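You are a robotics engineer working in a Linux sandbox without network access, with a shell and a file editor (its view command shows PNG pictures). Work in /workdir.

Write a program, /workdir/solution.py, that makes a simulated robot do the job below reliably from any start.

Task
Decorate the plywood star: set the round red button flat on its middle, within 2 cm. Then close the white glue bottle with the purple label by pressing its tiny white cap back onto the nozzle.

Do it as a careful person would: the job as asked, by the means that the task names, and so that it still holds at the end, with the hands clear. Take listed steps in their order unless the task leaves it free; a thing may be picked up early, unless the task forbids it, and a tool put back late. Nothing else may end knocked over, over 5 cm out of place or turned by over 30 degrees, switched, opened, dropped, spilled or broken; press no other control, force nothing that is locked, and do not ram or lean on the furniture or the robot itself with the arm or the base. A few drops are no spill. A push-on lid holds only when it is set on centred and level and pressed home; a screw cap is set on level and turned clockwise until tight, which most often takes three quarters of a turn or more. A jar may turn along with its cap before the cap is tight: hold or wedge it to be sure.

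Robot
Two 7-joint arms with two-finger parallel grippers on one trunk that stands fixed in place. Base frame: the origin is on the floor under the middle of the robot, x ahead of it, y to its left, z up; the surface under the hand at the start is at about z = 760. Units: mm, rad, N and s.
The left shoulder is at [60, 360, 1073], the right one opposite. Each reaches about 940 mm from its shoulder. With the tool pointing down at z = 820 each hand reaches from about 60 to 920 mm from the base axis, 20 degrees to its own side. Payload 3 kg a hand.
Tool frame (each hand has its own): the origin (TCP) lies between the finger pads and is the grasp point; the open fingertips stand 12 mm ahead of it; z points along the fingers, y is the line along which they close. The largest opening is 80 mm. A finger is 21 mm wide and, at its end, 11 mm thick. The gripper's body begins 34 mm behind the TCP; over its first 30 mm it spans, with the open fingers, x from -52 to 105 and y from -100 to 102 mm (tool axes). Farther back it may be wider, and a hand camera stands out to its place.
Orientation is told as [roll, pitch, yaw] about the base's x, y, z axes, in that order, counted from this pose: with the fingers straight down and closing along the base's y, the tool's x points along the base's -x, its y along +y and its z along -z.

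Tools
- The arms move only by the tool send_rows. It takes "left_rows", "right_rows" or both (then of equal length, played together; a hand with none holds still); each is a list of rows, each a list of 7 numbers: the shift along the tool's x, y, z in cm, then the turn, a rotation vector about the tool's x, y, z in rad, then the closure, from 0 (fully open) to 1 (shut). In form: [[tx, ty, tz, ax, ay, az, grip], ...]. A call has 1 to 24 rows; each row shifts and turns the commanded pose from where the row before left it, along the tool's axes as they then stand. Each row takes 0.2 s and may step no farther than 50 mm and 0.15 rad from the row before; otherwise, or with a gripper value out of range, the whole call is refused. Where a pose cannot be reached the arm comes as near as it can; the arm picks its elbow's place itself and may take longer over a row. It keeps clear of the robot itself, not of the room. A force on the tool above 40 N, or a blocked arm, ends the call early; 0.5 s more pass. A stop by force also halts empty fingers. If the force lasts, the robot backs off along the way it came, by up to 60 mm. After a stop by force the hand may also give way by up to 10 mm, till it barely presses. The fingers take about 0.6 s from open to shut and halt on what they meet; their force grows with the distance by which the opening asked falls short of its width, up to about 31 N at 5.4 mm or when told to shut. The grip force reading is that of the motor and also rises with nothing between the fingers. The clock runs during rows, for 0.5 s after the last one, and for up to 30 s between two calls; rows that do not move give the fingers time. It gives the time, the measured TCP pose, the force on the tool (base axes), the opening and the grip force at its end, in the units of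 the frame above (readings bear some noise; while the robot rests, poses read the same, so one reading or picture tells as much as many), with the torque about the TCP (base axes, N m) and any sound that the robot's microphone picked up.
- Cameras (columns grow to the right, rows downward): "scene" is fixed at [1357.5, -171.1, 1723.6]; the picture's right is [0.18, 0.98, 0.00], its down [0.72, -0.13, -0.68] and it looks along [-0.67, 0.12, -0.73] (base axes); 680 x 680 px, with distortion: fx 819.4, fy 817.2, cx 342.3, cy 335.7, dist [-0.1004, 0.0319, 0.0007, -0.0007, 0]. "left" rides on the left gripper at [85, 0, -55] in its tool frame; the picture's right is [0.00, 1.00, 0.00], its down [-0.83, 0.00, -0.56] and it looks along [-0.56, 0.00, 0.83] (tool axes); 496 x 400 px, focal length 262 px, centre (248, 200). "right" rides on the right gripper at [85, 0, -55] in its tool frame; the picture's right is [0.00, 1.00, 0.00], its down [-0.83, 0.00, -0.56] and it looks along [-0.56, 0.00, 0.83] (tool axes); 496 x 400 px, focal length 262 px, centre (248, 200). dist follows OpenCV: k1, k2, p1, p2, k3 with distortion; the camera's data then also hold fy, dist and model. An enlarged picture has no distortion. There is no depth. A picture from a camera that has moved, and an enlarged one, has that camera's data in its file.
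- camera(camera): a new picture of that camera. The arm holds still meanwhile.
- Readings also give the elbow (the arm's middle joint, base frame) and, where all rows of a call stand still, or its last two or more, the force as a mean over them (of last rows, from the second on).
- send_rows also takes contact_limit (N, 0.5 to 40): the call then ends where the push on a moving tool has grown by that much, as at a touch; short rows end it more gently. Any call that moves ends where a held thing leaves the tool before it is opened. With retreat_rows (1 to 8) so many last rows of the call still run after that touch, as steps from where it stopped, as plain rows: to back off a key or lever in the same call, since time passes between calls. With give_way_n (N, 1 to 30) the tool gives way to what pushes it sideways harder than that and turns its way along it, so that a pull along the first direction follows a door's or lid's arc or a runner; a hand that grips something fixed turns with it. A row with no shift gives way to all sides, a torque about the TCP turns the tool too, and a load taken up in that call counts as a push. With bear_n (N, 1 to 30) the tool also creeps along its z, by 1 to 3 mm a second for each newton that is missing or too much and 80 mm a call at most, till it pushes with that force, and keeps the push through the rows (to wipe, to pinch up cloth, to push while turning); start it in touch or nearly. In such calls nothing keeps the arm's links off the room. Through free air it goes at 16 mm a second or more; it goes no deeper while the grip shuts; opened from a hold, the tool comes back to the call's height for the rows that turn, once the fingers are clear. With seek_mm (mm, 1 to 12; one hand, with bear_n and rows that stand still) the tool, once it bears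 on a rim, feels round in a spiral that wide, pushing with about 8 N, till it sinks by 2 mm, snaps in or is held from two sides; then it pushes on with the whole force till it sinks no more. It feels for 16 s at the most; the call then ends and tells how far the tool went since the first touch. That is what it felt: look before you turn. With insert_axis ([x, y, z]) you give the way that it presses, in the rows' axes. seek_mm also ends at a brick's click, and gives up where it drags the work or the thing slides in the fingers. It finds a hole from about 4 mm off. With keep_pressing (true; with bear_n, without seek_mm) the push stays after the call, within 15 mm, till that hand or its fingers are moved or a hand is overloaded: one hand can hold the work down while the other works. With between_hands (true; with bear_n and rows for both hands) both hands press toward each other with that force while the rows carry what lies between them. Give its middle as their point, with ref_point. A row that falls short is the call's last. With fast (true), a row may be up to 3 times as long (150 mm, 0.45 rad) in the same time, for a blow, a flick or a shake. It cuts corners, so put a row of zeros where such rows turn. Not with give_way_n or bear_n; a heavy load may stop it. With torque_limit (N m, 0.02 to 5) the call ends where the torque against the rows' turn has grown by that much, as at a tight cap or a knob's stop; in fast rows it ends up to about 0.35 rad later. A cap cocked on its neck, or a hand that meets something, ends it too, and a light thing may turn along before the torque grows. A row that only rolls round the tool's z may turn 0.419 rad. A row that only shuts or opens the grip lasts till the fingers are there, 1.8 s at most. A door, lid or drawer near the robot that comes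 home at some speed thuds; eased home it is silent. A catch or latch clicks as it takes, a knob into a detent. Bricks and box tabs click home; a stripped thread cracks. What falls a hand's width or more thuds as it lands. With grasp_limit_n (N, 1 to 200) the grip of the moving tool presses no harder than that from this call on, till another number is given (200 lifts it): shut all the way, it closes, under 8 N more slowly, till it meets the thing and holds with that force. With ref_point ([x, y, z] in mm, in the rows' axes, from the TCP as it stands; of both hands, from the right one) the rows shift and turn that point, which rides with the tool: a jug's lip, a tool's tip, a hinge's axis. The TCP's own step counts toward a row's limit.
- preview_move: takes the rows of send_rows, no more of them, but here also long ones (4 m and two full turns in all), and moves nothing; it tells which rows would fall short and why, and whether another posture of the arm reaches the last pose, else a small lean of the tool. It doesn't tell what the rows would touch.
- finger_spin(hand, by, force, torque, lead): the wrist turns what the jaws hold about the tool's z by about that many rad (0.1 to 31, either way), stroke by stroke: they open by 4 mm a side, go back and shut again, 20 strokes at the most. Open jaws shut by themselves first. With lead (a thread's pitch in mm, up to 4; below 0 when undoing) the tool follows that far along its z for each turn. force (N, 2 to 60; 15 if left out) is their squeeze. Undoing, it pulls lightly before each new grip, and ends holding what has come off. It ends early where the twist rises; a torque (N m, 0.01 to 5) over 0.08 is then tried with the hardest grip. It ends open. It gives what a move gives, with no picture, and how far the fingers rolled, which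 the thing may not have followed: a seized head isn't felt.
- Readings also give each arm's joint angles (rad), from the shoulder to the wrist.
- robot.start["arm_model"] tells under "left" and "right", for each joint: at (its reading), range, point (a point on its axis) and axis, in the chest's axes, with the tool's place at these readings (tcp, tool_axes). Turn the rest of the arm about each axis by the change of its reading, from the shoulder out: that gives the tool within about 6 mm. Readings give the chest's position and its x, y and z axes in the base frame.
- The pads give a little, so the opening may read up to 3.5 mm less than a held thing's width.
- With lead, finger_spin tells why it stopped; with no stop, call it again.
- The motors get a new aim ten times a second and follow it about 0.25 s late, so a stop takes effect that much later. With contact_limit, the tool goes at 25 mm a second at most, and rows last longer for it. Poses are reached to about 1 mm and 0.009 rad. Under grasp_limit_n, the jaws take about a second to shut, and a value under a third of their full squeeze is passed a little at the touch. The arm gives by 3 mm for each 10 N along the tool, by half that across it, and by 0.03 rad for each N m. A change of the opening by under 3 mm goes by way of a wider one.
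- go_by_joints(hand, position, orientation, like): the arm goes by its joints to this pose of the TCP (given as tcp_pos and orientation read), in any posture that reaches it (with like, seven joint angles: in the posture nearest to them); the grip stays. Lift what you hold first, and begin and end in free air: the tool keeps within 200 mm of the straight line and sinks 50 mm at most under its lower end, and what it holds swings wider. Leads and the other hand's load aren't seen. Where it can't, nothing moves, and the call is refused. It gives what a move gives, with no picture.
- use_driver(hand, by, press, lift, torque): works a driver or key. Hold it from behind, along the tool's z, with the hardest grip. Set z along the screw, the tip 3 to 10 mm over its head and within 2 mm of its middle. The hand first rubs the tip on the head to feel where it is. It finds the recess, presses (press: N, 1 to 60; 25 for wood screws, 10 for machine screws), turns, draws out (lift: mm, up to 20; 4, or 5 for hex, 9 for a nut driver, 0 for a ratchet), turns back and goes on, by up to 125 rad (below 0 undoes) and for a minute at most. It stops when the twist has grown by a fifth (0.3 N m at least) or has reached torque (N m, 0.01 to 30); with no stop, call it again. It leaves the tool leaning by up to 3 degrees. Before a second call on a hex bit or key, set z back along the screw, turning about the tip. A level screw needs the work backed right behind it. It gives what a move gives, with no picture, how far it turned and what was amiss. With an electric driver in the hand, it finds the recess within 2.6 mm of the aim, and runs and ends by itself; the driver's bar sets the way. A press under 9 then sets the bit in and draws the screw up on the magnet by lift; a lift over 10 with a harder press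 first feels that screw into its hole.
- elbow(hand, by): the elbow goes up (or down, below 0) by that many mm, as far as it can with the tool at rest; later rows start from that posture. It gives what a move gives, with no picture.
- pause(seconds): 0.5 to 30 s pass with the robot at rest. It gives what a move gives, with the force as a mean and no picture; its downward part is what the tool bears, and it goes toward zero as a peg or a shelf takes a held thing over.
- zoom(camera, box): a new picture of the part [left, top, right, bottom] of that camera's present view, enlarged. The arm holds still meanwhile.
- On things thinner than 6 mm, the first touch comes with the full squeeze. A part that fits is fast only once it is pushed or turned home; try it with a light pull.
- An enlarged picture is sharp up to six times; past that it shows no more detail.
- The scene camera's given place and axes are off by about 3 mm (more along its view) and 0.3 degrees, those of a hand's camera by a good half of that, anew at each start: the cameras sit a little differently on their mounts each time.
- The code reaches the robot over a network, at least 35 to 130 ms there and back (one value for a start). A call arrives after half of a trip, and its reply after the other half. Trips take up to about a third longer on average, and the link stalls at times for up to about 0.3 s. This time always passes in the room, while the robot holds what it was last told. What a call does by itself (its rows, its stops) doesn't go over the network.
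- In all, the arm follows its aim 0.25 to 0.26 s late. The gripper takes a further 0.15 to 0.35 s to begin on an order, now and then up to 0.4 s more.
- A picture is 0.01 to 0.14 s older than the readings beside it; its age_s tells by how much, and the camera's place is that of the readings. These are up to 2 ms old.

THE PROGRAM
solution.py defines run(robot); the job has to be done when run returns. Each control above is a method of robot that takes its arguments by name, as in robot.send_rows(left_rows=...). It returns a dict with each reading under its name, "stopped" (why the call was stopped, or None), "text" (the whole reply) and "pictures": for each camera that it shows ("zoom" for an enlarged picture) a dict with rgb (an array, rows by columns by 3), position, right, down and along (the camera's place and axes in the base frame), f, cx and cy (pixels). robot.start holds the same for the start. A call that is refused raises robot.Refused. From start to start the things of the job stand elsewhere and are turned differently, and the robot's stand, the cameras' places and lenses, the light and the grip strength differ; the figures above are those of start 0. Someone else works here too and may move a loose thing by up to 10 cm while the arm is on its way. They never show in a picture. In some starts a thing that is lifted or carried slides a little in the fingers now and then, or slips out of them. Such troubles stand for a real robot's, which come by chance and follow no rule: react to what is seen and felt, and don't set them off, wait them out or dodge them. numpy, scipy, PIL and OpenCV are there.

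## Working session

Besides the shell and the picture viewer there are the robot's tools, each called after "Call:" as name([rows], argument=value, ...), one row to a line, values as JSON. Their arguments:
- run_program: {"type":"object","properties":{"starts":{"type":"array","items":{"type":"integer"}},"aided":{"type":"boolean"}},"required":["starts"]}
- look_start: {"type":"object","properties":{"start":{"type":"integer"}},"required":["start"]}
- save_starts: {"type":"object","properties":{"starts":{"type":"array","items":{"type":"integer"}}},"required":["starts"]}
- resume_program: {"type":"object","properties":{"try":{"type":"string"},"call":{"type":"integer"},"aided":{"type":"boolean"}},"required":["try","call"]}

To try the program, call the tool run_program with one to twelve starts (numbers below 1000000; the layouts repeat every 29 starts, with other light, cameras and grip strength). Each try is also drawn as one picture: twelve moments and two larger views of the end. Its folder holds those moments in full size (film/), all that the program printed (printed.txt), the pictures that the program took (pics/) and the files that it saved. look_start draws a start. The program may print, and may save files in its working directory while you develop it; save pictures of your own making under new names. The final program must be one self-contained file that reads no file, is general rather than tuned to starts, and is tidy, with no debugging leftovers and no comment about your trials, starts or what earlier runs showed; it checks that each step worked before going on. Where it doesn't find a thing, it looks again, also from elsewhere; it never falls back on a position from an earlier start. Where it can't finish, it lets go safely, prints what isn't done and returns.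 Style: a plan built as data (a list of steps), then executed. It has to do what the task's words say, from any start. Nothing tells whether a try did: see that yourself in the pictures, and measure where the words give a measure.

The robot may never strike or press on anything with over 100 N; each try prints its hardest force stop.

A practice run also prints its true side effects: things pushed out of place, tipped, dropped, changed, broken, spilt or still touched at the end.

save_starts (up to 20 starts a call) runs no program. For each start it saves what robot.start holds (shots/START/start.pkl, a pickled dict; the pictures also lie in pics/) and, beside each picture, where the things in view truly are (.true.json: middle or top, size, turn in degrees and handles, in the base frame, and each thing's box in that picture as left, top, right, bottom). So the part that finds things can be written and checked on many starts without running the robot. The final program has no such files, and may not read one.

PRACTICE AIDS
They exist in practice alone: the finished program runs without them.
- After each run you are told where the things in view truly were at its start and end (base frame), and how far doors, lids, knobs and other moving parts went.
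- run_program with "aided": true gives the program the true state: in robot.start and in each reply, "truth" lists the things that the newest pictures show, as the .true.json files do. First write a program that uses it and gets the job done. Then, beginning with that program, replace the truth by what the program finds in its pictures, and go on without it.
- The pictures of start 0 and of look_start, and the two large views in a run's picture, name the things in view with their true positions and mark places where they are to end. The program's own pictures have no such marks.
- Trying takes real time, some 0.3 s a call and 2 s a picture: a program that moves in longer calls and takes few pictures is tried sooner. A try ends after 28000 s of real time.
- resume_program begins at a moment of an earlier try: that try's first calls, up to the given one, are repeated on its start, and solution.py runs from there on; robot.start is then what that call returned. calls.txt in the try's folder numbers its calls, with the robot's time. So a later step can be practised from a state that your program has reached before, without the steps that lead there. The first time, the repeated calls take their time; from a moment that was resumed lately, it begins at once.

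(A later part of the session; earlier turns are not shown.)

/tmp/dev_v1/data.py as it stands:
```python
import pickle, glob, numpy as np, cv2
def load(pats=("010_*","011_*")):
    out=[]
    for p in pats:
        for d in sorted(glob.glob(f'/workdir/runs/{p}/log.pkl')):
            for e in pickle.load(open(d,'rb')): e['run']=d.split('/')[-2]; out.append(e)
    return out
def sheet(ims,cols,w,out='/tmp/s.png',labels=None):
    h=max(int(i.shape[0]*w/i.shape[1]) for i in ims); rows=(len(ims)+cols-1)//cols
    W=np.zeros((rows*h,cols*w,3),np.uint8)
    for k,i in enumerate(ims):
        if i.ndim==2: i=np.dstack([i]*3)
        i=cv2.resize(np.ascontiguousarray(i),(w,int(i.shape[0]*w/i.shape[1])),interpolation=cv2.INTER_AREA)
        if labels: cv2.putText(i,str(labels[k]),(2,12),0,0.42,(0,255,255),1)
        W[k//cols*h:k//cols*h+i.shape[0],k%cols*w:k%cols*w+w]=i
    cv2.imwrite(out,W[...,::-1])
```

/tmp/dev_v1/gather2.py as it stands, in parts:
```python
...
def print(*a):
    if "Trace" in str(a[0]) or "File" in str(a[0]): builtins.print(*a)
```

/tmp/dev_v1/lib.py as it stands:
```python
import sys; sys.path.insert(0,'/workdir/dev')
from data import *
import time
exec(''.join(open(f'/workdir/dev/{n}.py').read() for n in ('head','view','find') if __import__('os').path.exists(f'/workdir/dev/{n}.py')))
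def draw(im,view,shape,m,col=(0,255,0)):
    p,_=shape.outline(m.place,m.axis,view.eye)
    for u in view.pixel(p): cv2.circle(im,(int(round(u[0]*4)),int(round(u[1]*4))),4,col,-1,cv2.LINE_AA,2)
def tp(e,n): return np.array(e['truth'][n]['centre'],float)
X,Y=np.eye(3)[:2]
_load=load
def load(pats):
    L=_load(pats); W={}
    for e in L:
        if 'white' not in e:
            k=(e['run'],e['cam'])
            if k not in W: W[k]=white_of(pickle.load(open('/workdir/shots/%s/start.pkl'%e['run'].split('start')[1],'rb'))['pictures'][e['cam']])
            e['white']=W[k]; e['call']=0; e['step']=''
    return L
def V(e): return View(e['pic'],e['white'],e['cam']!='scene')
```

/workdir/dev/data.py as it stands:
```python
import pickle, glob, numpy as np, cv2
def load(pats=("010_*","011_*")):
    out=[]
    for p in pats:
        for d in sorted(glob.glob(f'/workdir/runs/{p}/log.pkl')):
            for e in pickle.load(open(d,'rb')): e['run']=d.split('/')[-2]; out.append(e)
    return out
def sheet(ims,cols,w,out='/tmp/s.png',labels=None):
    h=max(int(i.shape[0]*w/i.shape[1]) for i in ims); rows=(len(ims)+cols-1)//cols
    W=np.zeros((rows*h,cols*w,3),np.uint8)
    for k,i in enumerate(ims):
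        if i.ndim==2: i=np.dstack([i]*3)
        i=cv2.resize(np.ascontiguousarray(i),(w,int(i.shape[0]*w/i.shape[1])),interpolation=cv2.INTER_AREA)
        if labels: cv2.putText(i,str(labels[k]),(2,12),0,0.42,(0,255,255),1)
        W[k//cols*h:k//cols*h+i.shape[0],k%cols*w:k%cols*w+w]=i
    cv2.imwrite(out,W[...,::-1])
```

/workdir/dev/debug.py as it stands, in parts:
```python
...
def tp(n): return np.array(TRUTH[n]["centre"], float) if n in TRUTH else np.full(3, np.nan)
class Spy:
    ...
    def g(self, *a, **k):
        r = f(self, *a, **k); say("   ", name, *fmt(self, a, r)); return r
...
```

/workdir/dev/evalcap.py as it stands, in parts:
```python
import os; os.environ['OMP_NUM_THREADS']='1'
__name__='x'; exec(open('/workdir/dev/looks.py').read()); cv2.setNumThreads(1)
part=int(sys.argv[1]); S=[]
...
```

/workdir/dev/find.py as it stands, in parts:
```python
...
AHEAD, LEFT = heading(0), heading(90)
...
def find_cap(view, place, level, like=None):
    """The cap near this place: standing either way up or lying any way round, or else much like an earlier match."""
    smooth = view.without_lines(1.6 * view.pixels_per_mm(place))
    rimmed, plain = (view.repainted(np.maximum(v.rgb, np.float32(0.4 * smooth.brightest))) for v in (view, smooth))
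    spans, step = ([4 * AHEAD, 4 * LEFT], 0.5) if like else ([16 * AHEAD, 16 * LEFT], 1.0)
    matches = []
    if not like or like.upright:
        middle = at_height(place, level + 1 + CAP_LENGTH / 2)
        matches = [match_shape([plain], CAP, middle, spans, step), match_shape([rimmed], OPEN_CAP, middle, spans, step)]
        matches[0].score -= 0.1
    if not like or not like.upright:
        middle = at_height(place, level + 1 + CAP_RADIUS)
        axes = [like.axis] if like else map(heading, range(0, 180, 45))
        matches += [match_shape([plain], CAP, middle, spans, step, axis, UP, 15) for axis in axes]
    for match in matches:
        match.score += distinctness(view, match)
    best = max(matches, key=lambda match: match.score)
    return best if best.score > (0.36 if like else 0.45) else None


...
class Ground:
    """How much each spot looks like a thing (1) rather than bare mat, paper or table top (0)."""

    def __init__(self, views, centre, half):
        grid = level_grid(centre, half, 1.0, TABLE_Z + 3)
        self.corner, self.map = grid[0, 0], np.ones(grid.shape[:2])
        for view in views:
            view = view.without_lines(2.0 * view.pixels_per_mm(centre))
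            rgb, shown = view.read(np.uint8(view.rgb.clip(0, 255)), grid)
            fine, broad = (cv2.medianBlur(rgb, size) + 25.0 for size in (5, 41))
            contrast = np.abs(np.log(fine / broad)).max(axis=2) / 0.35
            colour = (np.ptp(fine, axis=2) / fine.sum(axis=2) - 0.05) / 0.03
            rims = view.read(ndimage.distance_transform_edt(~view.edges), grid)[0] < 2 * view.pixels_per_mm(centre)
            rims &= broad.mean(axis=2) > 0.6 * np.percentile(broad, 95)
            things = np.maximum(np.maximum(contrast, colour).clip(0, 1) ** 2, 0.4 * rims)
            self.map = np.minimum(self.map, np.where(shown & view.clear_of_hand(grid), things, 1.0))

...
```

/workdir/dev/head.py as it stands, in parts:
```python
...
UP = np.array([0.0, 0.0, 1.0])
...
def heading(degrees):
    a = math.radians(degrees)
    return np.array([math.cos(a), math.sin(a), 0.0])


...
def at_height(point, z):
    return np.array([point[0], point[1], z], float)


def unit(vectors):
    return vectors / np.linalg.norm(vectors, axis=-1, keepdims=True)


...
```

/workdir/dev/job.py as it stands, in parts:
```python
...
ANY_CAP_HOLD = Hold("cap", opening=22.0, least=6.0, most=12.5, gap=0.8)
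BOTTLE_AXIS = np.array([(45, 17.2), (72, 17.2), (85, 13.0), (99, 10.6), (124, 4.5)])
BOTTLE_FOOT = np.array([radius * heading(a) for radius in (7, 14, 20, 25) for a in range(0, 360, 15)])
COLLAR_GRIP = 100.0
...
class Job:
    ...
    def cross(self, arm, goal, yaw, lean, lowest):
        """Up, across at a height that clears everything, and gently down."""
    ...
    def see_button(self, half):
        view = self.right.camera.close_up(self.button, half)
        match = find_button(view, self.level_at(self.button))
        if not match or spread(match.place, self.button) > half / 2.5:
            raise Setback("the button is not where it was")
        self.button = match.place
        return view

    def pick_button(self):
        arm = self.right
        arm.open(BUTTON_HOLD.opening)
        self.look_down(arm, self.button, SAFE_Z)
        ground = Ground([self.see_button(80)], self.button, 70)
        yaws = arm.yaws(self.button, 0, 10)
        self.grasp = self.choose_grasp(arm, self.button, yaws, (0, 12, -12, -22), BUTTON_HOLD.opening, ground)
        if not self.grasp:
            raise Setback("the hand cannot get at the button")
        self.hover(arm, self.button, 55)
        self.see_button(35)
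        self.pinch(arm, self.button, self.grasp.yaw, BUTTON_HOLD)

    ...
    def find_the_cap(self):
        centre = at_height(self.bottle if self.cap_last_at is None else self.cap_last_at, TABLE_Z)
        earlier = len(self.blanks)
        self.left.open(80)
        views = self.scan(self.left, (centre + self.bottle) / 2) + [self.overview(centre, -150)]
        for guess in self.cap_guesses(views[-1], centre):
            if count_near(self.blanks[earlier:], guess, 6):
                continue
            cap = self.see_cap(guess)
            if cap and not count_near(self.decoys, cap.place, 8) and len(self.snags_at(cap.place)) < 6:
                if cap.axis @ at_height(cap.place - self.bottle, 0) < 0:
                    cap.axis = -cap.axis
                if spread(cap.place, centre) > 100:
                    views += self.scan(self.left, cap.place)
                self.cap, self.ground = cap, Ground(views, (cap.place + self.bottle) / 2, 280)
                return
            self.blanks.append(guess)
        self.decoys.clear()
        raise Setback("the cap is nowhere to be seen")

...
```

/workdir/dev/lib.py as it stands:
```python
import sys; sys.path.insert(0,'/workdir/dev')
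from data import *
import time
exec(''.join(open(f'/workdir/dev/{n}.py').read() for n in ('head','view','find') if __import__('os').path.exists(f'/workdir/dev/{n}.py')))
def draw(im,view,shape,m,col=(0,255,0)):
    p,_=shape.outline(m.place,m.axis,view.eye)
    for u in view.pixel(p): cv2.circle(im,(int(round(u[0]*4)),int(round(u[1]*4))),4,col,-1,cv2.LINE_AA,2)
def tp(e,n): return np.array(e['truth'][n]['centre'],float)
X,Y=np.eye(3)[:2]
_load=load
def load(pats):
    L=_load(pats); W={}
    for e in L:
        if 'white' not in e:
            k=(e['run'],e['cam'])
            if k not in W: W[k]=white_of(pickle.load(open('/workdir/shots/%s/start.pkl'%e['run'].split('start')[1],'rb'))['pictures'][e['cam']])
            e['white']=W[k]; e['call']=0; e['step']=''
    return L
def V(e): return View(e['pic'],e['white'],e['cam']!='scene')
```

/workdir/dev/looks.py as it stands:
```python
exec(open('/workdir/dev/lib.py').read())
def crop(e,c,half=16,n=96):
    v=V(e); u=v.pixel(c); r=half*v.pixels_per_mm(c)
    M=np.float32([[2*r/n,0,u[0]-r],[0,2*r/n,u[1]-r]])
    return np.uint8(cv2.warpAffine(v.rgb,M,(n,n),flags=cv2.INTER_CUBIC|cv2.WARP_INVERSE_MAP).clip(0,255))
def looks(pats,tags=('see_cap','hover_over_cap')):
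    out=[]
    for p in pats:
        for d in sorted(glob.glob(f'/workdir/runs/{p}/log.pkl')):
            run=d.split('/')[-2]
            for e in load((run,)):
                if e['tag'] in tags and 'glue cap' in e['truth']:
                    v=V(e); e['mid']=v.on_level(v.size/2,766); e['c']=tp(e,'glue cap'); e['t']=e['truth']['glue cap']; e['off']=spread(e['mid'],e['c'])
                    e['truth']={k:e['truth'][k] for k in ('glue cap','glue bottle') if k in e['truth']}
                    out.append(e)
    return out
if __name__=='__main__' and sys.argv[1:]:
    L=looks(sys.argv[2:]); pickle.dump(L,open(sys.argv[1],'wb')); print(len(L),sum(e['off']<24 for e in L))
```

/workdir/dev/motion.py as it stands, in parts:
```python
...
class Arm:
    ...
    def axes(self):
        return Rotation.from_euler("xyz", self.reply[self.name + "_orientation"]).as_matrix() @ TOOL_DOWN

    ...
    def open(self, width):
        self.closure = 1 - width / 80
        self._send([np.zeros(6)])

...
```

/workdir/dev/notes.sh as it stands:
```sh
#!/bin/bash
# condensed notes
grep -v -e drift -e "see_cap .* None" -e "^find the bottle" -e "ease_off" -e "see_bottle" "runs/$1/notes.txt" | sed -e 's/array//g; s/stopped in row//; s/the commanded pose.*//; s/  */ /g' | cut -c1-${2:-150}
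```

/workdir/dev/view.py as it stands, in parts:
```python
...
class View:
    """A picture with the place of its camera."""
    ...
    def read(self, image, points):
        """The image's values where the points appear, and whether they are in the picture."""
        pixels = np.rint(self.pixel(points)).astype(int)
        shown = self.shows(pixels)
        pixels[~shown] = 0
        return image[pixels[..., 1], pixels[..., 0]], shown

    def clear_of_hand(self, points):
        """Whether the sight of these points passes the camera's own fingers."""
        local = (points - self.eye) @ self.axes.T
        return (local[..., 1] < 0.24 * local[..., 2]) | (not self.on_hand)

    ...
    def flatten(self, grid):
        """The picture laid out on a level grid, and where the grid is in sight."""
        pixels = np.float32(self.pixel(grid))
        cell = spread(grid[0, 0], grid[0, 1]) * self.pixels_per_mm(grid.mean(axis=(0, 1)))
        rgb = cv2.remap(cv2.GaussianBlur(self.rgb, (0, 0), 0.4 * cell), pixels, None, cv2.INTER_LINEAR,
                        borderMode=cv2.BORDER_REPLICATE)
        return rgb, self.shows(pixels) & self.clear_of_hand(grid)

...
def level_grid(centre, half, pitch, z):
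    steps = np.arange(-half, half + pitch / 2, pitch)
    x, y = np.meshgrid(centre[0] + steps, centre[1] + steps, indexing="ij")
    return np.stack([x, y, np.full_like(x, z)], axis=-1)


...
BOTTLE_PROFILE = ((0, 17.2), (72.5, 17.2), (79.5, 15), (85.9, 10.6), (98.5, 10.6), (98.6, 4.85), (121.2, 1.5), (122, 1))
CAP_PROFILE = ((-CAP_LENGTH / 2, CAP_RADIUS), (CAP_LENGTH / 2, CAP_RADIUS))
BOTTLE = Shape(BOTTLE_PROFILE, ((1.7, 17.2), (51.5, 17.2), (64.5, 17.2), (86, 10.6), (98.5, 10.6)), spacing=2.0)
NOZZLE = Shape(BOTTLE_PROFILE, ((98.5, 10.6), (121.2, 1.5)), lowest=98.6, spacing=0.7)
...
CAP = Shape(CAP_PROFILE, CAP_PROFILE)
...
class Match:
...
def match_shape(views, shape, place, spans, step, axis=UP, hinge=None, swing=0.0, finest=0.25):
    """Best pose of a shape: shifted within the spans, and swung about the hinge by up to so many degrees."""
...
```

```bash
cd /workdir; for s in 32 34; do echo == $s; dev/notes.sh 026_start$s 140 | grep -v -e "^ grip 2" -e "^make room" -e "^put the" | sed -n '6,$p' | head -85; done
```

```text
== 32
pick up the cap [call 28, t=50.0]
 hover_over_cap False [739.8 133.5 766.2] 0.81 true [742. 136. 766.]
 feel_down 1.10 -161.25 0.00 [0.4, -0.1, 1.0]
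 grip 8.40
bring the cap over the nozzle [call 42, t=74.2]
 DROPPED at [716.9 235.3 805. ] -35
 SETBACK dropped on purpose
find the cap [call 51, t=91.9]
 see_cap [715.4 245.4 766. ] (([718.4, 238.6, 766.2]), ([ 0.8, -0.6, 0. ]), 0.52) true [715. 237. 768.]
 choose_cap_grasp [718.4 238.7 773. ] -123.75 0 False
pick up the cap [call 71, t=124.3]
 SETBACK what looked like the cap does not look so from close by
find the cap [call 81, t=149.4]
 see_cap [712.4 234.4 767. ] (([712.6, 235.2, 766.2]), ([-0.8, 0.6, 0. ]), 0.58) true [715. 237. 768.]
 see_cap [715.4 245.4 766. ] (([717.9, 238.9, 766.2]), ([ 0.8, -0.6, 0. ]), 0.5) true [715. 237. 768.]
 see_cap [545.4 37.4 766. ] (([547.9, 37.4, 766.2]), ([0.3, 0.9, 0. ]), 0.48) true [715. 237. 768.]
 choose_cap_grasp [547.9 37.4 773. ] 71.25 0 True
pick up the cap [call 112, t=193.9]
 SETBACK what looked like the cap does not look so from close by
find the cap [call 122, t=223.2]
 see_cap [715.4 245.4 766. ] (([716.6, 233.6, 766.2]), ([-0.8, 0.6, 0. ]), 0.65) true [715. 237. 768.]
 see_cap [719.4 238.4 767. ] (([718.4, 238.2, 766.2]), ([-0.8, 0.6, 0. ]), 0.53) true [715. 237. 768.]
 SETBACK the cap is nowhere to be seen
find the cap [call 222, t=374.0]
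 see_cap [704.4 226.4 767. ] (([712.9, 235.2, 766.2]), ([ 0.8, -0.6, 0. ]), 0.53) true [715. 237. 768.]
 choose_cap_grasp [712.9 235.2 773. ] -123.75 0 False
pick up the cap [call 234, t=393.4]
 SETBACK what looked like the cap does not look so from close by
find the cap [call 244, t=416.6]
 see_cap [702.4 225.4 767. ] (([713.4, 235.2, 766.2]), ([-0.8, 0.6, 0. ]), 0.54) true [715. 237. 768.]
 see_cap [715.4 245.4 766. ] (([717.2, 234.2, 766.2]), ([ 0.8, -0.6, 0. ]), 0.55) true [715. 237. 768.]
 SETBACK the cap is nowhere to be seen
find the cap [call 340, t=574.8]
 see_cap [715.4 245.4 766. ] (([716.6, 234.4, 766.2]), ([-0.8, 0.6, 0. ]), 0.69) true [715. 237. 768.]
 choose_cap_grasp [716.6 234.4 773. ] -123.75 0 False
pick up the cap [call 370, t=622.7]
 hover_over_cap False [713.1 232.2 766.2] 0.40 true [715. 237. 768.]
 feel_down 2.60 -123.75 0.00 [-0.2, 0.0, 0.3]
 grip 10.30
 SETBACK the cap has to be laid down and taken again
lay down a badly held cap [call 385, t=650.7]
 feel_down 2.00 -93.75 0.00 [-0.9, 0.2, 0.6]
find the cap [call 396, t=668.6]
 see_cap [745.8 212.3 767. ] (([747.3, 211.6, 766.2]), ([ 1. , -0.1, 0. ]), 0.9) true [749. 214. 767.]
 choose_cap_grasp [747.3 211.6 773. ] -183.75 0 True
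pick up the cap [call 408, t=687.4]
 hover_over_cap True [745.8 212.3 766.2] 0.73 true [749. 214. 767.]
 choose_cap_grasp [745.8 212.3 773. ] -3.75 0 True
 SETBACK what looked like the cap does not look so from close by
find the cap [call 425, t=722.8]
 see_cap [745.8 211.3 767. ] (([747.6, 211.8, 766.2]), ([ 1. , -0.1, 0. ]), 0.87) true [749. 214. 767.]
 see_cap [745.8 220.3 766. ] (([752.3, 214.8, 766.2]), ([ 1. , -0.1, 0. ]), 0.96) true [749. 214. 767.]
 see_cap [753.8 214.3 767. ] (([751.6, 214.6, 766.2]), ([ 1. , -0.1, 0. ]), 0.88) true [749. 214. 767.]
 SETBACK the cap is nowhere to be seen
find the cap [call 513, t=859.0]
 see_cap [745.8 220.3 766. ] (([752.3, 214.3, 766.2]), ([ 1. , -0.1, 0. ]), 0.88) true [749. 214. 767.]
 choose_cap_grasp [752.3 214.3 773. ] -183.75 0 True
pick up the cap [call 537, t=898.5]
 SETBACK what looked like the cap does not look so from close by
find the cap [call 548, t=927.4]
 see_cap [745.8 220.3 766. ] (([752. , 214.6, 766.2]), ([ 1. , -0.1, 0. ]), 0.95) true [749. 214. 767.]
 SETBACK the cap is nowhere to be seen
 feel_down -1.30 -91.41 0.00 [-0.6, 0.1, -0.7]
 carry_bottle [722.3 129.5 762. ] [722.8 128.5 762. ]
== 34
pick up the cap [call 28, t=46.2]
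 hover_over_cap False [742.8 136.6 766.2] 0.93 true [742. 136. 766.]
 feel_down 0.90 -161.25 0.00 [0.8, 0.1, 0.3]
 grip 8.40
bring the cap over the nozzle [call 45, t=72.2]
 DROPPED at [679.6 298.8 805. ] -115
 SETBACK dropped on purpose
find the cap [call 52, t=82.5]
 see_cap [678.8 299.1 767. ] (([679.3, 298.6, 766.2]), ([0.4, 0.9, 0. ]), 1.0) true [679. 299. 769.]
 choose_cap_grasp [679.3 298.6 773. ] -116.25 0 True
pick up the cap [call 64, t=103.3]
 hover_over_cap False [679. 297.9 766.2] 0.95 true [679. 299. 769.]
 feel_down 3.10 -116.25 0.00 [-0.4, 0.4, 0.0]
 grip 8.70
bring the cap over the nozzle [call 77, t=133.6]
heard thud
 DROPPED at [677.9 243.7 910. ] -65
 SETBACK dropped on purpose
find the cap [call 85, t=143.9]
 see_cap [677.8 247.3 767. ] (([678.6, 248. , 766.2]), ([-0.4, 0.9, 0. ]), 0.74) true [679. 247. 767.]
 choose_cap_grasp [678.5 248.1 773. ] -63.75 0 True
pick up the cap [call 97, t=162.3]
 hover_over_cap False [678.5 247.3 766.2] 0.55 true [679. 247. 767.]
 feel_down 3.30 -63.75 0.00 [-0.5, -0.4, 0.5]
 grip 8.40
bring the cap over the nozzle [call 112, t=195.8]
heard thud
 DROPPED at [707.3 291.7 910. ] 100
 SETBACK dropped on purpose
find the cap [call 120, t=211.3]
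 see_cap [711.3 292.6 767. ] (([710. , 292.1, 766.2]), ([0., 1., 0.]), 0.85) true [710. 293. 767.]
 choose_cap_grasp [710. 292.1 773. ] -90.00 0 True
pick up the cap [call 132, t=230.1]
 hover_over_cap False [710. 293.4 766.2] 0.76 true [710. 293. 767.]
 feel_down 3.20 -97.50 0.00 [-0.8, -0.5, 0.3]
 grip 8.70
bring the cap over the nozzle [call 147, t=259.9]
 grip 8.20
 low_route [[657.6 267.8 -97.5 0. ]
 [606.3 242. -75. 0. ]]
press the cap on [call 158, t=281.6]
 measure_cap rel [ -2. 2.1 152.4] true [ 0. -4. 144.] tilt 22.40 score 0.59 intool [7.9 1.7 5. ]
 measure_cap rel [ 1.2 -2.8 143. ] true [ 1. -3. 144.] tilt 11.15 score 0.61 intool [-1. -0.7 12.5]
 measure_cap rel [ -0.3 3.8 154.1] true [ 1. -2. 145.] tilt 18.90 score 0.50 intool [ 8.3 -0.2 4.9]
 SETBACK the nozzle is not under the cap
lay down a badly held cap [call 169, t=291.1]
 feel_down 4.10 -195.00 0.00 [-0.3, 0.3, 1.5]
find the cap [call 187, t=331.8]
 see_cap [703.7 114.1 767. ] (([705. , 113.8, 766.2]), ([-1. , 0.3, 0. ]), 1.0) true [704. 114. 767.]
 choose_cap_grasp [705. 113.8 773. ] -195.00 0 True
 feel_down -0.60 -90.00 0.00 [0.0, 0.3, 0.2]
 carry_bottle [543.2 145. 762. ] [544.5 143.8 762. ]
pick up the cap [call 212, t=376.4]
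 hover_over_cap True [705.5 113.3 766.2] 0.90 true [704. 114. 767.]
 choose_cap_grasp [705.5 113.3 773. ] -15.00 0 True
 hover_over_cap False [703.2 113.8 766.2] 0.95 true [704. 114. 767.]
 feel_down 0.90 -15.00 0.00 [0.6, 0.6, 1.0]
 grip 8.00
bring the cap over the nozzle [call 235, t=417.8]
 grip 8.00
 low_route [[738.9 305.3 -75. 0. ]
 [517.8 240.7 -75. 0. ]]
press the cap on [call 246, t=444.2]
 measure_cap rel [ -2.1 2.6 154.5] true [ -1. -1. 144.] tilt 18.77 score 0.47 intool [9.7 2.1 5. ]
 measure_cap rel [ 2.2 -6.8 145.9] true [ 0. -1. 144.] tilt 0.03 score 0.56 intool [ 1. -0.8 16.2]
 measure_cap rel [ -1.5 6.2 141.1] true [ -2. 6. 142.] tilt 0.02 score 0.61 intool [-1.5 -0.5 10.2]
 measure_cap rel [ -0.2 -0.2 142.5] true [ -1. 0. 143.] tilt 0.03 score 0.58 intool [-1.6 -0.5 10.7]
 stop 18 (left hand): the force on the tool changed by as muc [542.1 151. 875.1] [542.2 150.7 882.2] [-0.1, 0.8, 3.0] 8.00
heard snap
 stop 15 (left hand): the force on the tool changed by as muc [542.1 151. 873.3] [542.6 150.2 881. ] [0.3, 0.0, 2.5] 8.00
 push_down True [542.3 150.9 881.9] 881.57
make sure that the cap is home [call 268, t=474.8]
 cap_height 0.00 true [543. 143. 880.] [543. 143. 823.]
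 feel_down -0.90 -88.79 0.00 [-0.2, 0.6, -1.1]
 carry_bottle [631.2 145. 762. ] [631.8 145.3 762. ]
 feel_down -1.10 -99.67 0.00 [0.2, 0.0, -0.5]
 carry_bottle [718.1 129.1 762. ] [717.8 129.5 762. ]
take the hands clear [call 301, t=526.9]
```

```bash
cd /workdir && cat > /tmp/a.py <<'E'
import sys,pickle,time; sys.path.insert(0,'/workdir/dev')
from data import *
exec(''.join(open(f'/workdir/dev/{n}.py').read() for n in ('head','view','find','motion','job')))
L=load(['026_start34'])
idx=[i for i,e in enumerate(L) if e['tag'] in('scan','overview') and 187<=e['call']<=200]
print([(L[i]['tag'],L[i]['call']) for i in idx])
views=[View(L[i]['pic'],L[i]['white']) for i in idx]
c=np.array([650,130,762.]); g=Ground(views,c,160)
grid=level_grid(c,160,1.0,764)
a=np.uint8(views[1].flatten(grid)[0].clip(0,255)); m=np.dstack([np.uint8(g.map*255)]*3)
for im in (a,m):
    for p in ((631,145),(543,145)): cv2.circle(im,(int(p[1]-130+160),int(p[0]-650+160)),17,(255,0,0),1)
last=[e for e in L if 'pick-up tool' in e['truth']]
prev=None
for e in last:
    t=e['truth']['pick-up tool']
    if t!=prev and (prev is None or t['centre']!=prev['centre']): print(e['call'],e['tag'],t['centre'],t.get('turn_deg'))
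    prev=t
e=[e for e in L if e['tag']=='see_bottle'][-1]
b=np.uint8(View(e['pic'],e['white']).rgb.clip(0,255))
sheet([a,m,b],3,480)
E
python3 /tmp/a.py
```

```text
[('scan', 191), ('scan', 193), ('scan', 195), ('overview', 197)]
3 sights [562.0, 90.0, 768.0] None
28 see_bottle [562.0, 91.0, 768.0] None
212 see_bottle [532.0, 86.0, 768.0] None
217 hover_over_cap [534.0, 86.0, 768.0] None
```

View /tmp/s.png

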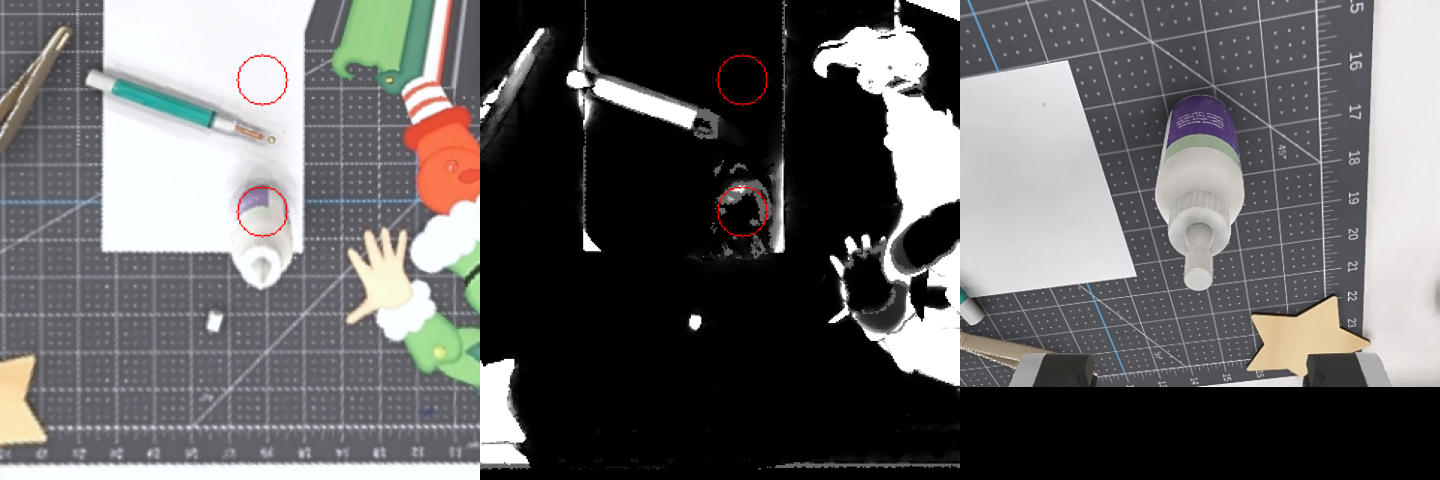

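```bash
cd /workdir && cat > /tmp/a.py <<'E'
import sys,pickle,time; sys.path.insert(0,'/workdir/dev')
from data import *
src=''.join(open(f'/workdir/dev/{n}.py').read() for n in ('head','view','find','motion','job'))
src=src.replace("            self.map = np.minimum(self.map, np.where(shown","            things = ndimage.maximum_filter(things, K)\n            self.map = np.minimum(self.map, np.where(shown")
exec(src)
ims=[]
for run_,lo,hi in (('026_start34',187,200),('026_start34',0,16),('026_start32',0,16),('026_start31',0,16),('025_start19',65,77),('025_start16',55,75)):
    L=load([run_])
    idx=[i for i,e in enumerate(L) if e['tag'] in('scan','overview') and e['step']=='find the cap' and lo<=e['call']<=hi][:4]
    print([(L[i]['tag'],L[i]['call']) for i in idx])
    views=[View(L[i]['pic'],L[i]['white']) for i in idx]
    c=np.array([650,130,762.]); 
    for K in (7,):
        g=Ground(views,c,160); ims.append(np.uint8(g.map*255))
sheet(ims,3,400)
E
python3 /tmp/a.py
```

```text
[('scan', 191), ('scan', 193), ('scan', 195), ('overview', 197)]
[('scan', 7), ('scan', 9), ('scan', 11), ('overview', 13)]
[('scan', 7), ('scan', 9), ('scan', 11), ('overview', 13)]
[('scan', 7), ('scan', 9), ('scan', 11), ('overview', 13)]
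[('scan', 69), ('scan', 71), ('scan', 73), ('overview', 75)]
[('scan', 58), ('scan', 60), ('scan', 62), ('overview', 64)]
```

View /tmp/s.png

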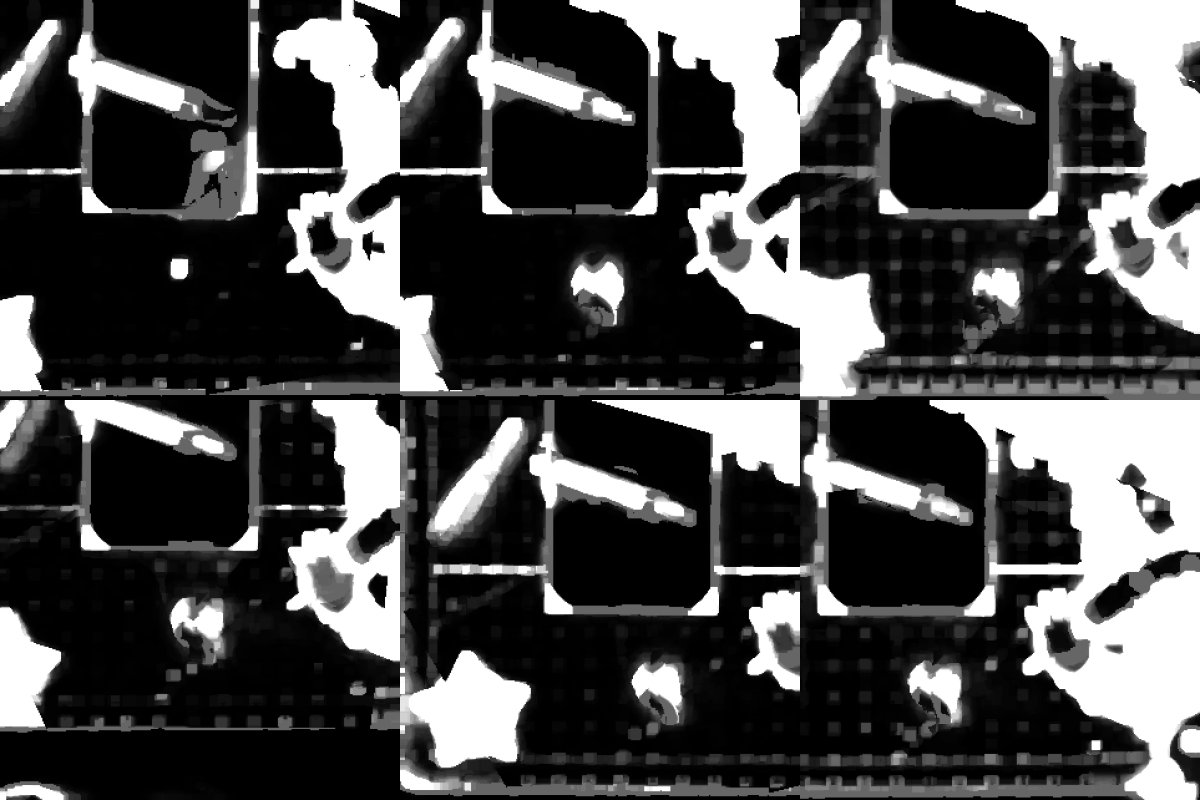

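```bash
cd /workdir && python3 - <<'E'
p='dev/find.py'; s=open(p).read()
s=s.replace("def __init__(self, views, centre, half):","def __init__(self, views, centre, half, bottle):")
s=s.replace('''            things = np.maximum(np.maximum(contrast, colour).clip(0, 1) ** 2, 0.4 * rims)
''','''            things = ndimage.maximum_filter(np.maximum(np.maximum(contrast, colour).clip(0, 1) ** 2, 0.4 * rims), K)
            for height, radius in BOTTLE_AXIS:
                shown &= np.linalg.norm(np.cross(unit(grid - view.eye), bottle + height * UP - view.eye), axis=2) > radius + 5
''')
open('/tmp/find_try.py','w').write(s)
E
cat > /tmp/a.py <<'E'
import sys,pickle,time; sys.path.insert(0,'/workdir/dev')
from data import *
src=''.join(open(f'/workdir/dev/{n}.py' if n!='find' else '/tmp/find_try.py').read() for n in ('head','view','find','motion','job'))
exec(src)
BOTTLE_AXIS=np.array([(10,17.2),(30,17.2),(50,17.2),(72, 17.2), (85, 13.0), (99, 10.6), (112,4.5),(124, 4.5)])
ims=[]
for run_,lo,hi in (('026_start34',187,200),('026_start34',0,16),('026_start32',0,16),('025_start19',65,77)):
    L=load([run_])
    idx=[i for i,e in enumerate(L) if e['tag'] in('scan','overview') and e['step']=='find the cap' and lo<=e['call']<=hi][:4]
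    views=[View(L[i]['pic'],L[i]['white']) for i in idx]
    c=np.array([650,130,762.]); b=at_height(L[idx[2]]['truth']['glue bottle']['centre'],762)
    for K in (1,4):
        t=time.time(); g=Ground(views,c,160,b); ims.append(np.uint8(g.map*255)); print(time.time()-t)
sheet(ims,4,360)
E
python3 /tmp/a.py
```

```text
0.9077229499816895
0.9585976600646973
1.0631122589111328
0.8551738262176514
0.7890257835388184
0.9879007339477539
0.8259875774383545
0.9792144298553467
```

View /tmp/s.png

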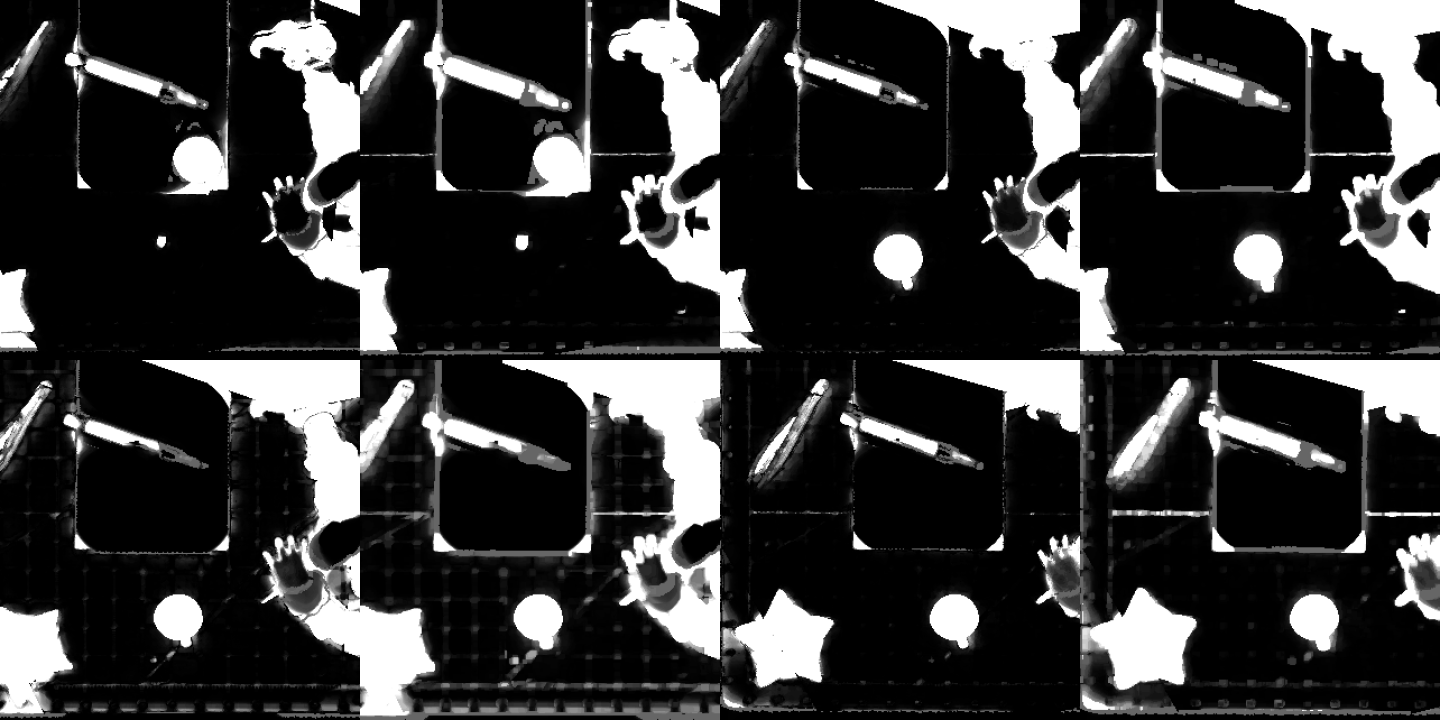

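```bash
cd /workdir && python3 - <<'E'
p='dev/find.py'; s=open(p).read()
s=s.replace("def __init__(self, views, centre, half):","def __init__(self, views, centre, half, bottle):")
s=s.replace('''            things = np.maximum(np.maximum(contrast, colour).clip(0, 1) ** 2, 0.4 * rims)
            self.map = np.minimum(self.map, np.where(shown & view.clear_of_hand(grid), things, 1.0))
''','''            things = ndimage.maximum_filter(np.maximum(np.maximum(contrast, colour).clip(0, 1) ** 2, 0.4 * rims), 4)
            sights = unit(grid - view.eye)
            for height, radius in BOTTLE_AXIS:
                shown &= np.linalg.norm(np.cross(sights, bottle + height * UP - view.eye), axis=2) > radius + 5
            self.map = np.minimum(self.map, np.where(shown & view.clear_of_hand(grid), things, 1.0))
        self.map = ndimage.grey_opening(self.map, 6)
''')
s=s.replace("spans, step = ([4 * AHEAD, 4 * LEFT], 0.5) if like","spans, step = ([8 * AHEAD, 8 * LEFT], 0.5) if like")
open(p,'w').write(s)
p='dev/view.py'; s=open(p).read()
s=s.replace("CAP_PROFILE = ((","BOTTLE_AXIS = np.array([(15, 17.2), (45, 17.2), (72, 17.2), (85, 13.0), (99, 10.6), (124, 4.5)])\nCAP_PROFILE = ((",1)
open(p,'w').write(s)
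p='dev/job.py'; s=open(p).read()
s=s.replace("BOTTLE_AXIS = np.array([(45, 17.2), (72, 17.2), (85, 13.0), (99, 10.6), (124, 4.5)])\n","")
s=s.replace("Ground([self.see_button(80)], self.button, 70)","Ground([self.see_button(80)], self.button, 70, self.bottle)")
s=s.replace("Ground(views, (cap.place + self.bottle) / 2, 280)","Ground(views, (cap.place + self.bottle) / 2, 280, self.bottle)")
open(p,'w').write(s)
E
grep -n "Ground(" dev/job.py
cat > dev/evalmeasure.py <<'E'
exec(open('/workdir/dev/lib.py').read())
SIDE_YAW=105.
def pairs(pats):
    out=[]
    for p in pats:
        for d in sorted(glob.glob(f'/workdir/runs/{p}/log.pkl')):
            L=load((d.split('/')[-2],)); k=0
            while k<len(L):
                e=L[k]
                if e['tag']=='measure_cap' and 'pose' in e:
                    g=[e]
                    if e['cam']=='left' and k+1<len(L) and L[k+1]['tag']=='measure_cap' and L[k+1]['cam']=='right' and L[k+1]['call']==e['call']+1: g.append(L[k+1]); k+=1
                    for x in g: x['truth']={n:x['truth'][n] for n in ('glue cap','glue bottle') if n in x['truth']}
                    if len(g[-1]['truth'])==2: out.append(g)
                k+=1
    return out
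if sys.argv[1:2]==['gather']:
    P=pairs(sys.argv[2:]); pickle.dump(P,open('/tmp/pairs.pkl','wb')); print(len(P),sum(len(g)==2 for g in P))
E
python3 dev/evalmeasure.py gather '01[1-9]_*' '02*'
```

```text
274:        ground = Ground([self.see_button(80)], self.button, 70, self.bottle)
446:                self.cap, self.ground = cap, Ground(views, (cap.place + self.bottle) / 2, 280, self.bottle)
63 36
```

```bash
cd /workdir && python3 - <<'E'
p='dev/find.py'; s=open(p).read()
s=s.replace("def __init__(self, views, centre, half, bottle):","def __init__(self, views, centre, half, bottle=None):")
s=s.replace("for height, radius in BOTTLE_AXIS:\n                shown","for height, radius in () if bottle is None else BOTTLE_AXIS:\n                shown")
open(p,'w').write(s)
p='dev/job.py'; s=open(p).read()
s=s.replace("self.button, 70, self.bottle)","self.button, 70)")
open(p,'w').write(s)
E
cat >> dev/evalmeasure.py <<'E'
def prep(g):
    true_foot=at_height(tp(g[-1],'glue bottle'),762); views=[]; foot=None; sc=[]
    for e in g:
        v=V(e); n=match_shape([v],NOZZLE,true_foot,[8*heading(195),8*heading(105)],0.6); sc.append(round(float(n.score),2))
        foot=n.place if foot is None else foot; v.eye+=foot-n.place; views.append(v)
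    return views,foot,true_foot,sc
E
cat > /tmp/a.py <<'E'
exec(open('/workdir/dev/evalmeasure.py').read())
P=pickle.load(open('/tmp/pairs.pkl','rb')); ims=[]; labs=[]
for g in P:
    views,foot,tf,sc=prep(g); pos,axes,_=g[-1]['pose']['left']; up,across,forward=axes.T
    cap=match_shape(views,CAP,pos+5*forward,[10*up,6*across]+[11*forward]*(len(views)>1),1.0,up,across,45)
    err=(cap.place-foot)-(tp(g[-1],'glue cap')-tf)
    if len(g)==2 or g[0]['cam']=='left': print(g[0]['run'],g[0]['call'],len(g),sc,err.round(1),round(float(cap.score),2),round(math.degrees(math.asin(cap.axis@heading(105)))))
    if len(g)==2 and np.abs(err).max()>3 or g[0]['cam']=='left' and sc[0]<0.3 and len(ims)<10:
        for v in views:
            im=np.uint8(v.rgb.clip(0,255)).copy(); draw(im,v,CAP,cap); draw(im,v,NOZZLE,Match(foot,UP,0),(255,0,0)); ims.append(im); labs.append(g[0]['run']+' '+str(g[0]['call']))
sheet(ims,4,400,labels=labs)
E
python3 /tmp/a.py
```

```text
012_start4 357 2 [0.51, 0.59] [-0.1  0.1 -1.2] 0.62 0
012_start9 94 2 [0.32, 0.63] [ 0.2 -0.3 -0.7] 0.59 0
015_start15 145 2 [0.39, 0.6] [ 0.2 -0.9 -0.9] 0.64 0
015_start16 208 2 [0.48, 0.5] [ 0.  -0.1 -1.2] 0.59 -4
015_start17 135 2 [0.54, 0.59] [-0.  -0.3 -1.6] 0.55 0
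015_start7 119 2 [0.61, 0.51] [ 0.  -0.3 -1.5] 0.53 0
015_start7 122 2 [0.36, 0.49] [-0.1 -0.2 -1.4] 0.61 0
018_start19 70 2 [0.46, 0.59] [-0.8  0.7 -0.6] 0.68 0
018_start20 60 2 [0.42, 0.51] [ 0.2 -1.3 -1.1] 0.55 -4
019_start19 113 2 [0.47, 0.56] [ 0.2  0.5 -1. ] 0.6 0
019_start22 124 2 [0.32, 0.6] [-0.1 -0.6 -0.8] 0.59 0
019_start22 131 2 [0.32, 0.62] [ 0.1 -0.6 -0.2] 0.57 0
019_start23 142 2 [0.34, 0.55] [ 0.8 -0.8 -1. ] 0.59 0
021_start26 581 2 [0.52, 0.55] [ 0.3 -0.1 -1.4] 0.72 0
021_start26 585 2 [0.33, 0.62] [-0.   0.5 -0.6] 0.75 0
021_start28 258 2 [0.33, 0.56] [-0.  -1.1  0. ] 0.59 0
024_start16 110 2 [0.36, 0.53] [ 1.1 -0.8 -1.5] 0.6 0
024_start16 113 2 [0.41, 0.53] [ 0.2 -0.9 -1.3] 0.6 0
024_start21 149 1 [0.25] [-1.1  1.7  3.9] 0.52 49
024_start24 146 2 [0.56, 0.61] [ 0.2 -1.  -0.6] 0.57 0
024_start24 152 2 [0.43, 0.61] [ 0.1 -0.7 -1.3] 0.66 0
024_start4 126 2 [0.43, 0.61] [ 0.3  0.  -1. ] 0.67 4
024_start4 129 2 [0.56, 0.61] [ 1.2  0.1 -1.2] 0.7 4
025_start16 110 2 [0.4, 0.53] [ 1.1 -0.7 -1. ] 0.62 0
025_start19 194 2 [0.54, 0.5] [-0.2  0.4 -0.1] 0.61 0
025_start19 197 2 [0.38, 0.54] [ 0.1 -0.5 -0.6] 0.6 0
025_start21 168 2 [0.44, 0.6] [-0.1  0.3 -0.5] 0.58 0
025_start21 173 2 [0.33, 0.59] [ 0.4  0.5 -1.1] 0.58 0
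025_start23 106 2 [0.43, 0.52] [ 0.6 -0.6 -0.9] 0.6 0
025_start23 110 2 [0.51, 0.48] [-0.3 -1.  -0.8] 0.6 0
026_start30 174 2 [0.4, 0.56] [-0.3  0.5 -0.7] 0.55 0
026_start31 234 2 [0.34, 0.55] [ 0.4 -1.2 -1.3] 0.58 4
026_start34 161 2 [0.44, 0.66] [ 0.2  0.1 -1. ] 0.65 11
026_start34 164 2 [0.27, 0.67] [-1.3  5.8  9.1] 0.5 19
026_start34 167 1 [0.17] [1.5 9.3 8.8] 0.54 -30
026_start34 249 2 [0.43, 0.72] [ 2.2 -5.8  1.9] 0.56 0
026_start34 253 2 [0.27, 0.69] [ 0.3  0.2 -0.9] 0.6 0
026_start34 257 2 [0.43, 0.71] [ 0.8 -0.  -0.2] 0.58 0
```

View /tmp/s.png

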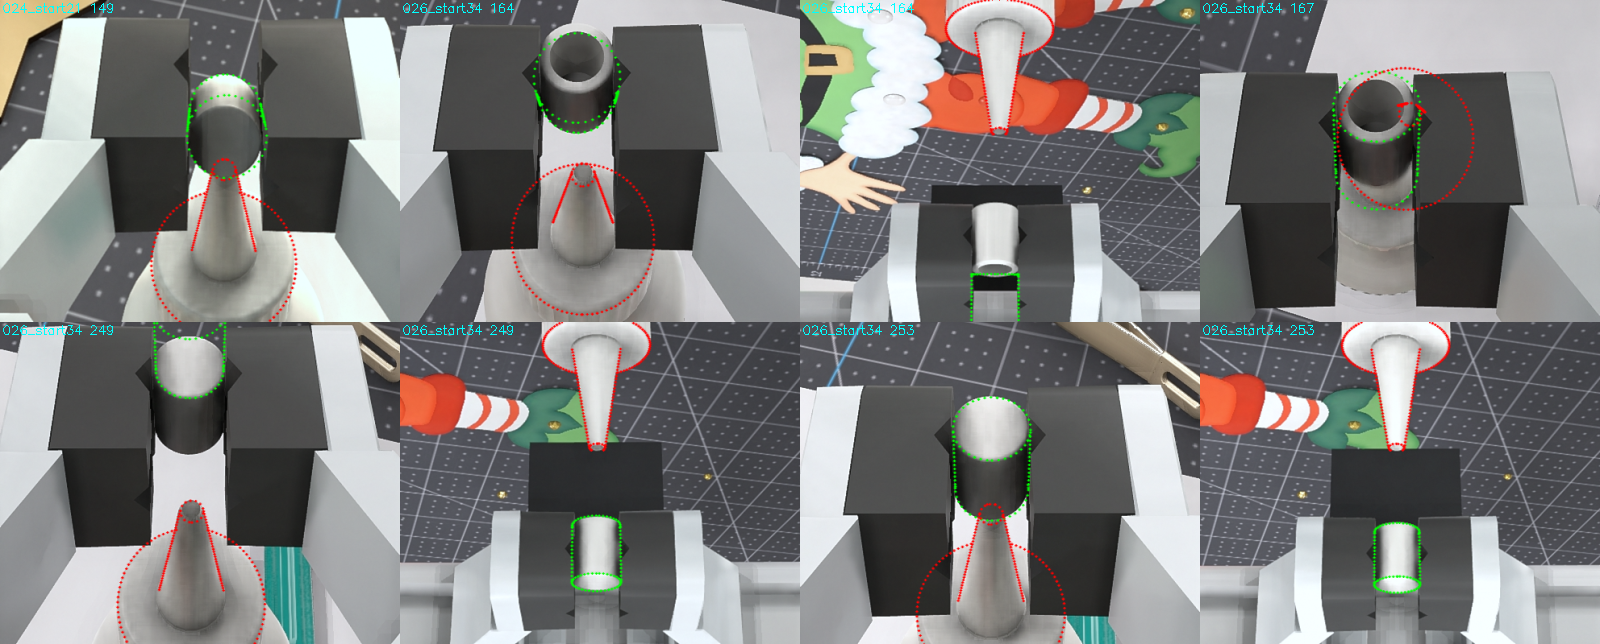

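```bash
cd /workdir && cat > /tmp/a.py <<'E'
exec(open('/workdir/dev/evalmeasure.py').read())
exec(open('/workdir/dev/looks.py').read().split('def looks')[0].split('\n',1)[1])
P=pickle.load(open('/tmp/pairs.pkl','rb')); ims=[]; labs=[]; seen=set()
for g in P:
    if len(g)==2 and g[0]['run'] not in seen:
        seen.add(g[0]['run'])
        for e in g: ims.append(crop(e,tp(g[-1],'glue cap'),12,120)); labs.append(e['run'][2:].replace('start',''))
sheet(ims,12,125,labels=labs)
E
python3 /tmp/a.py
```

```text
(no output)
```

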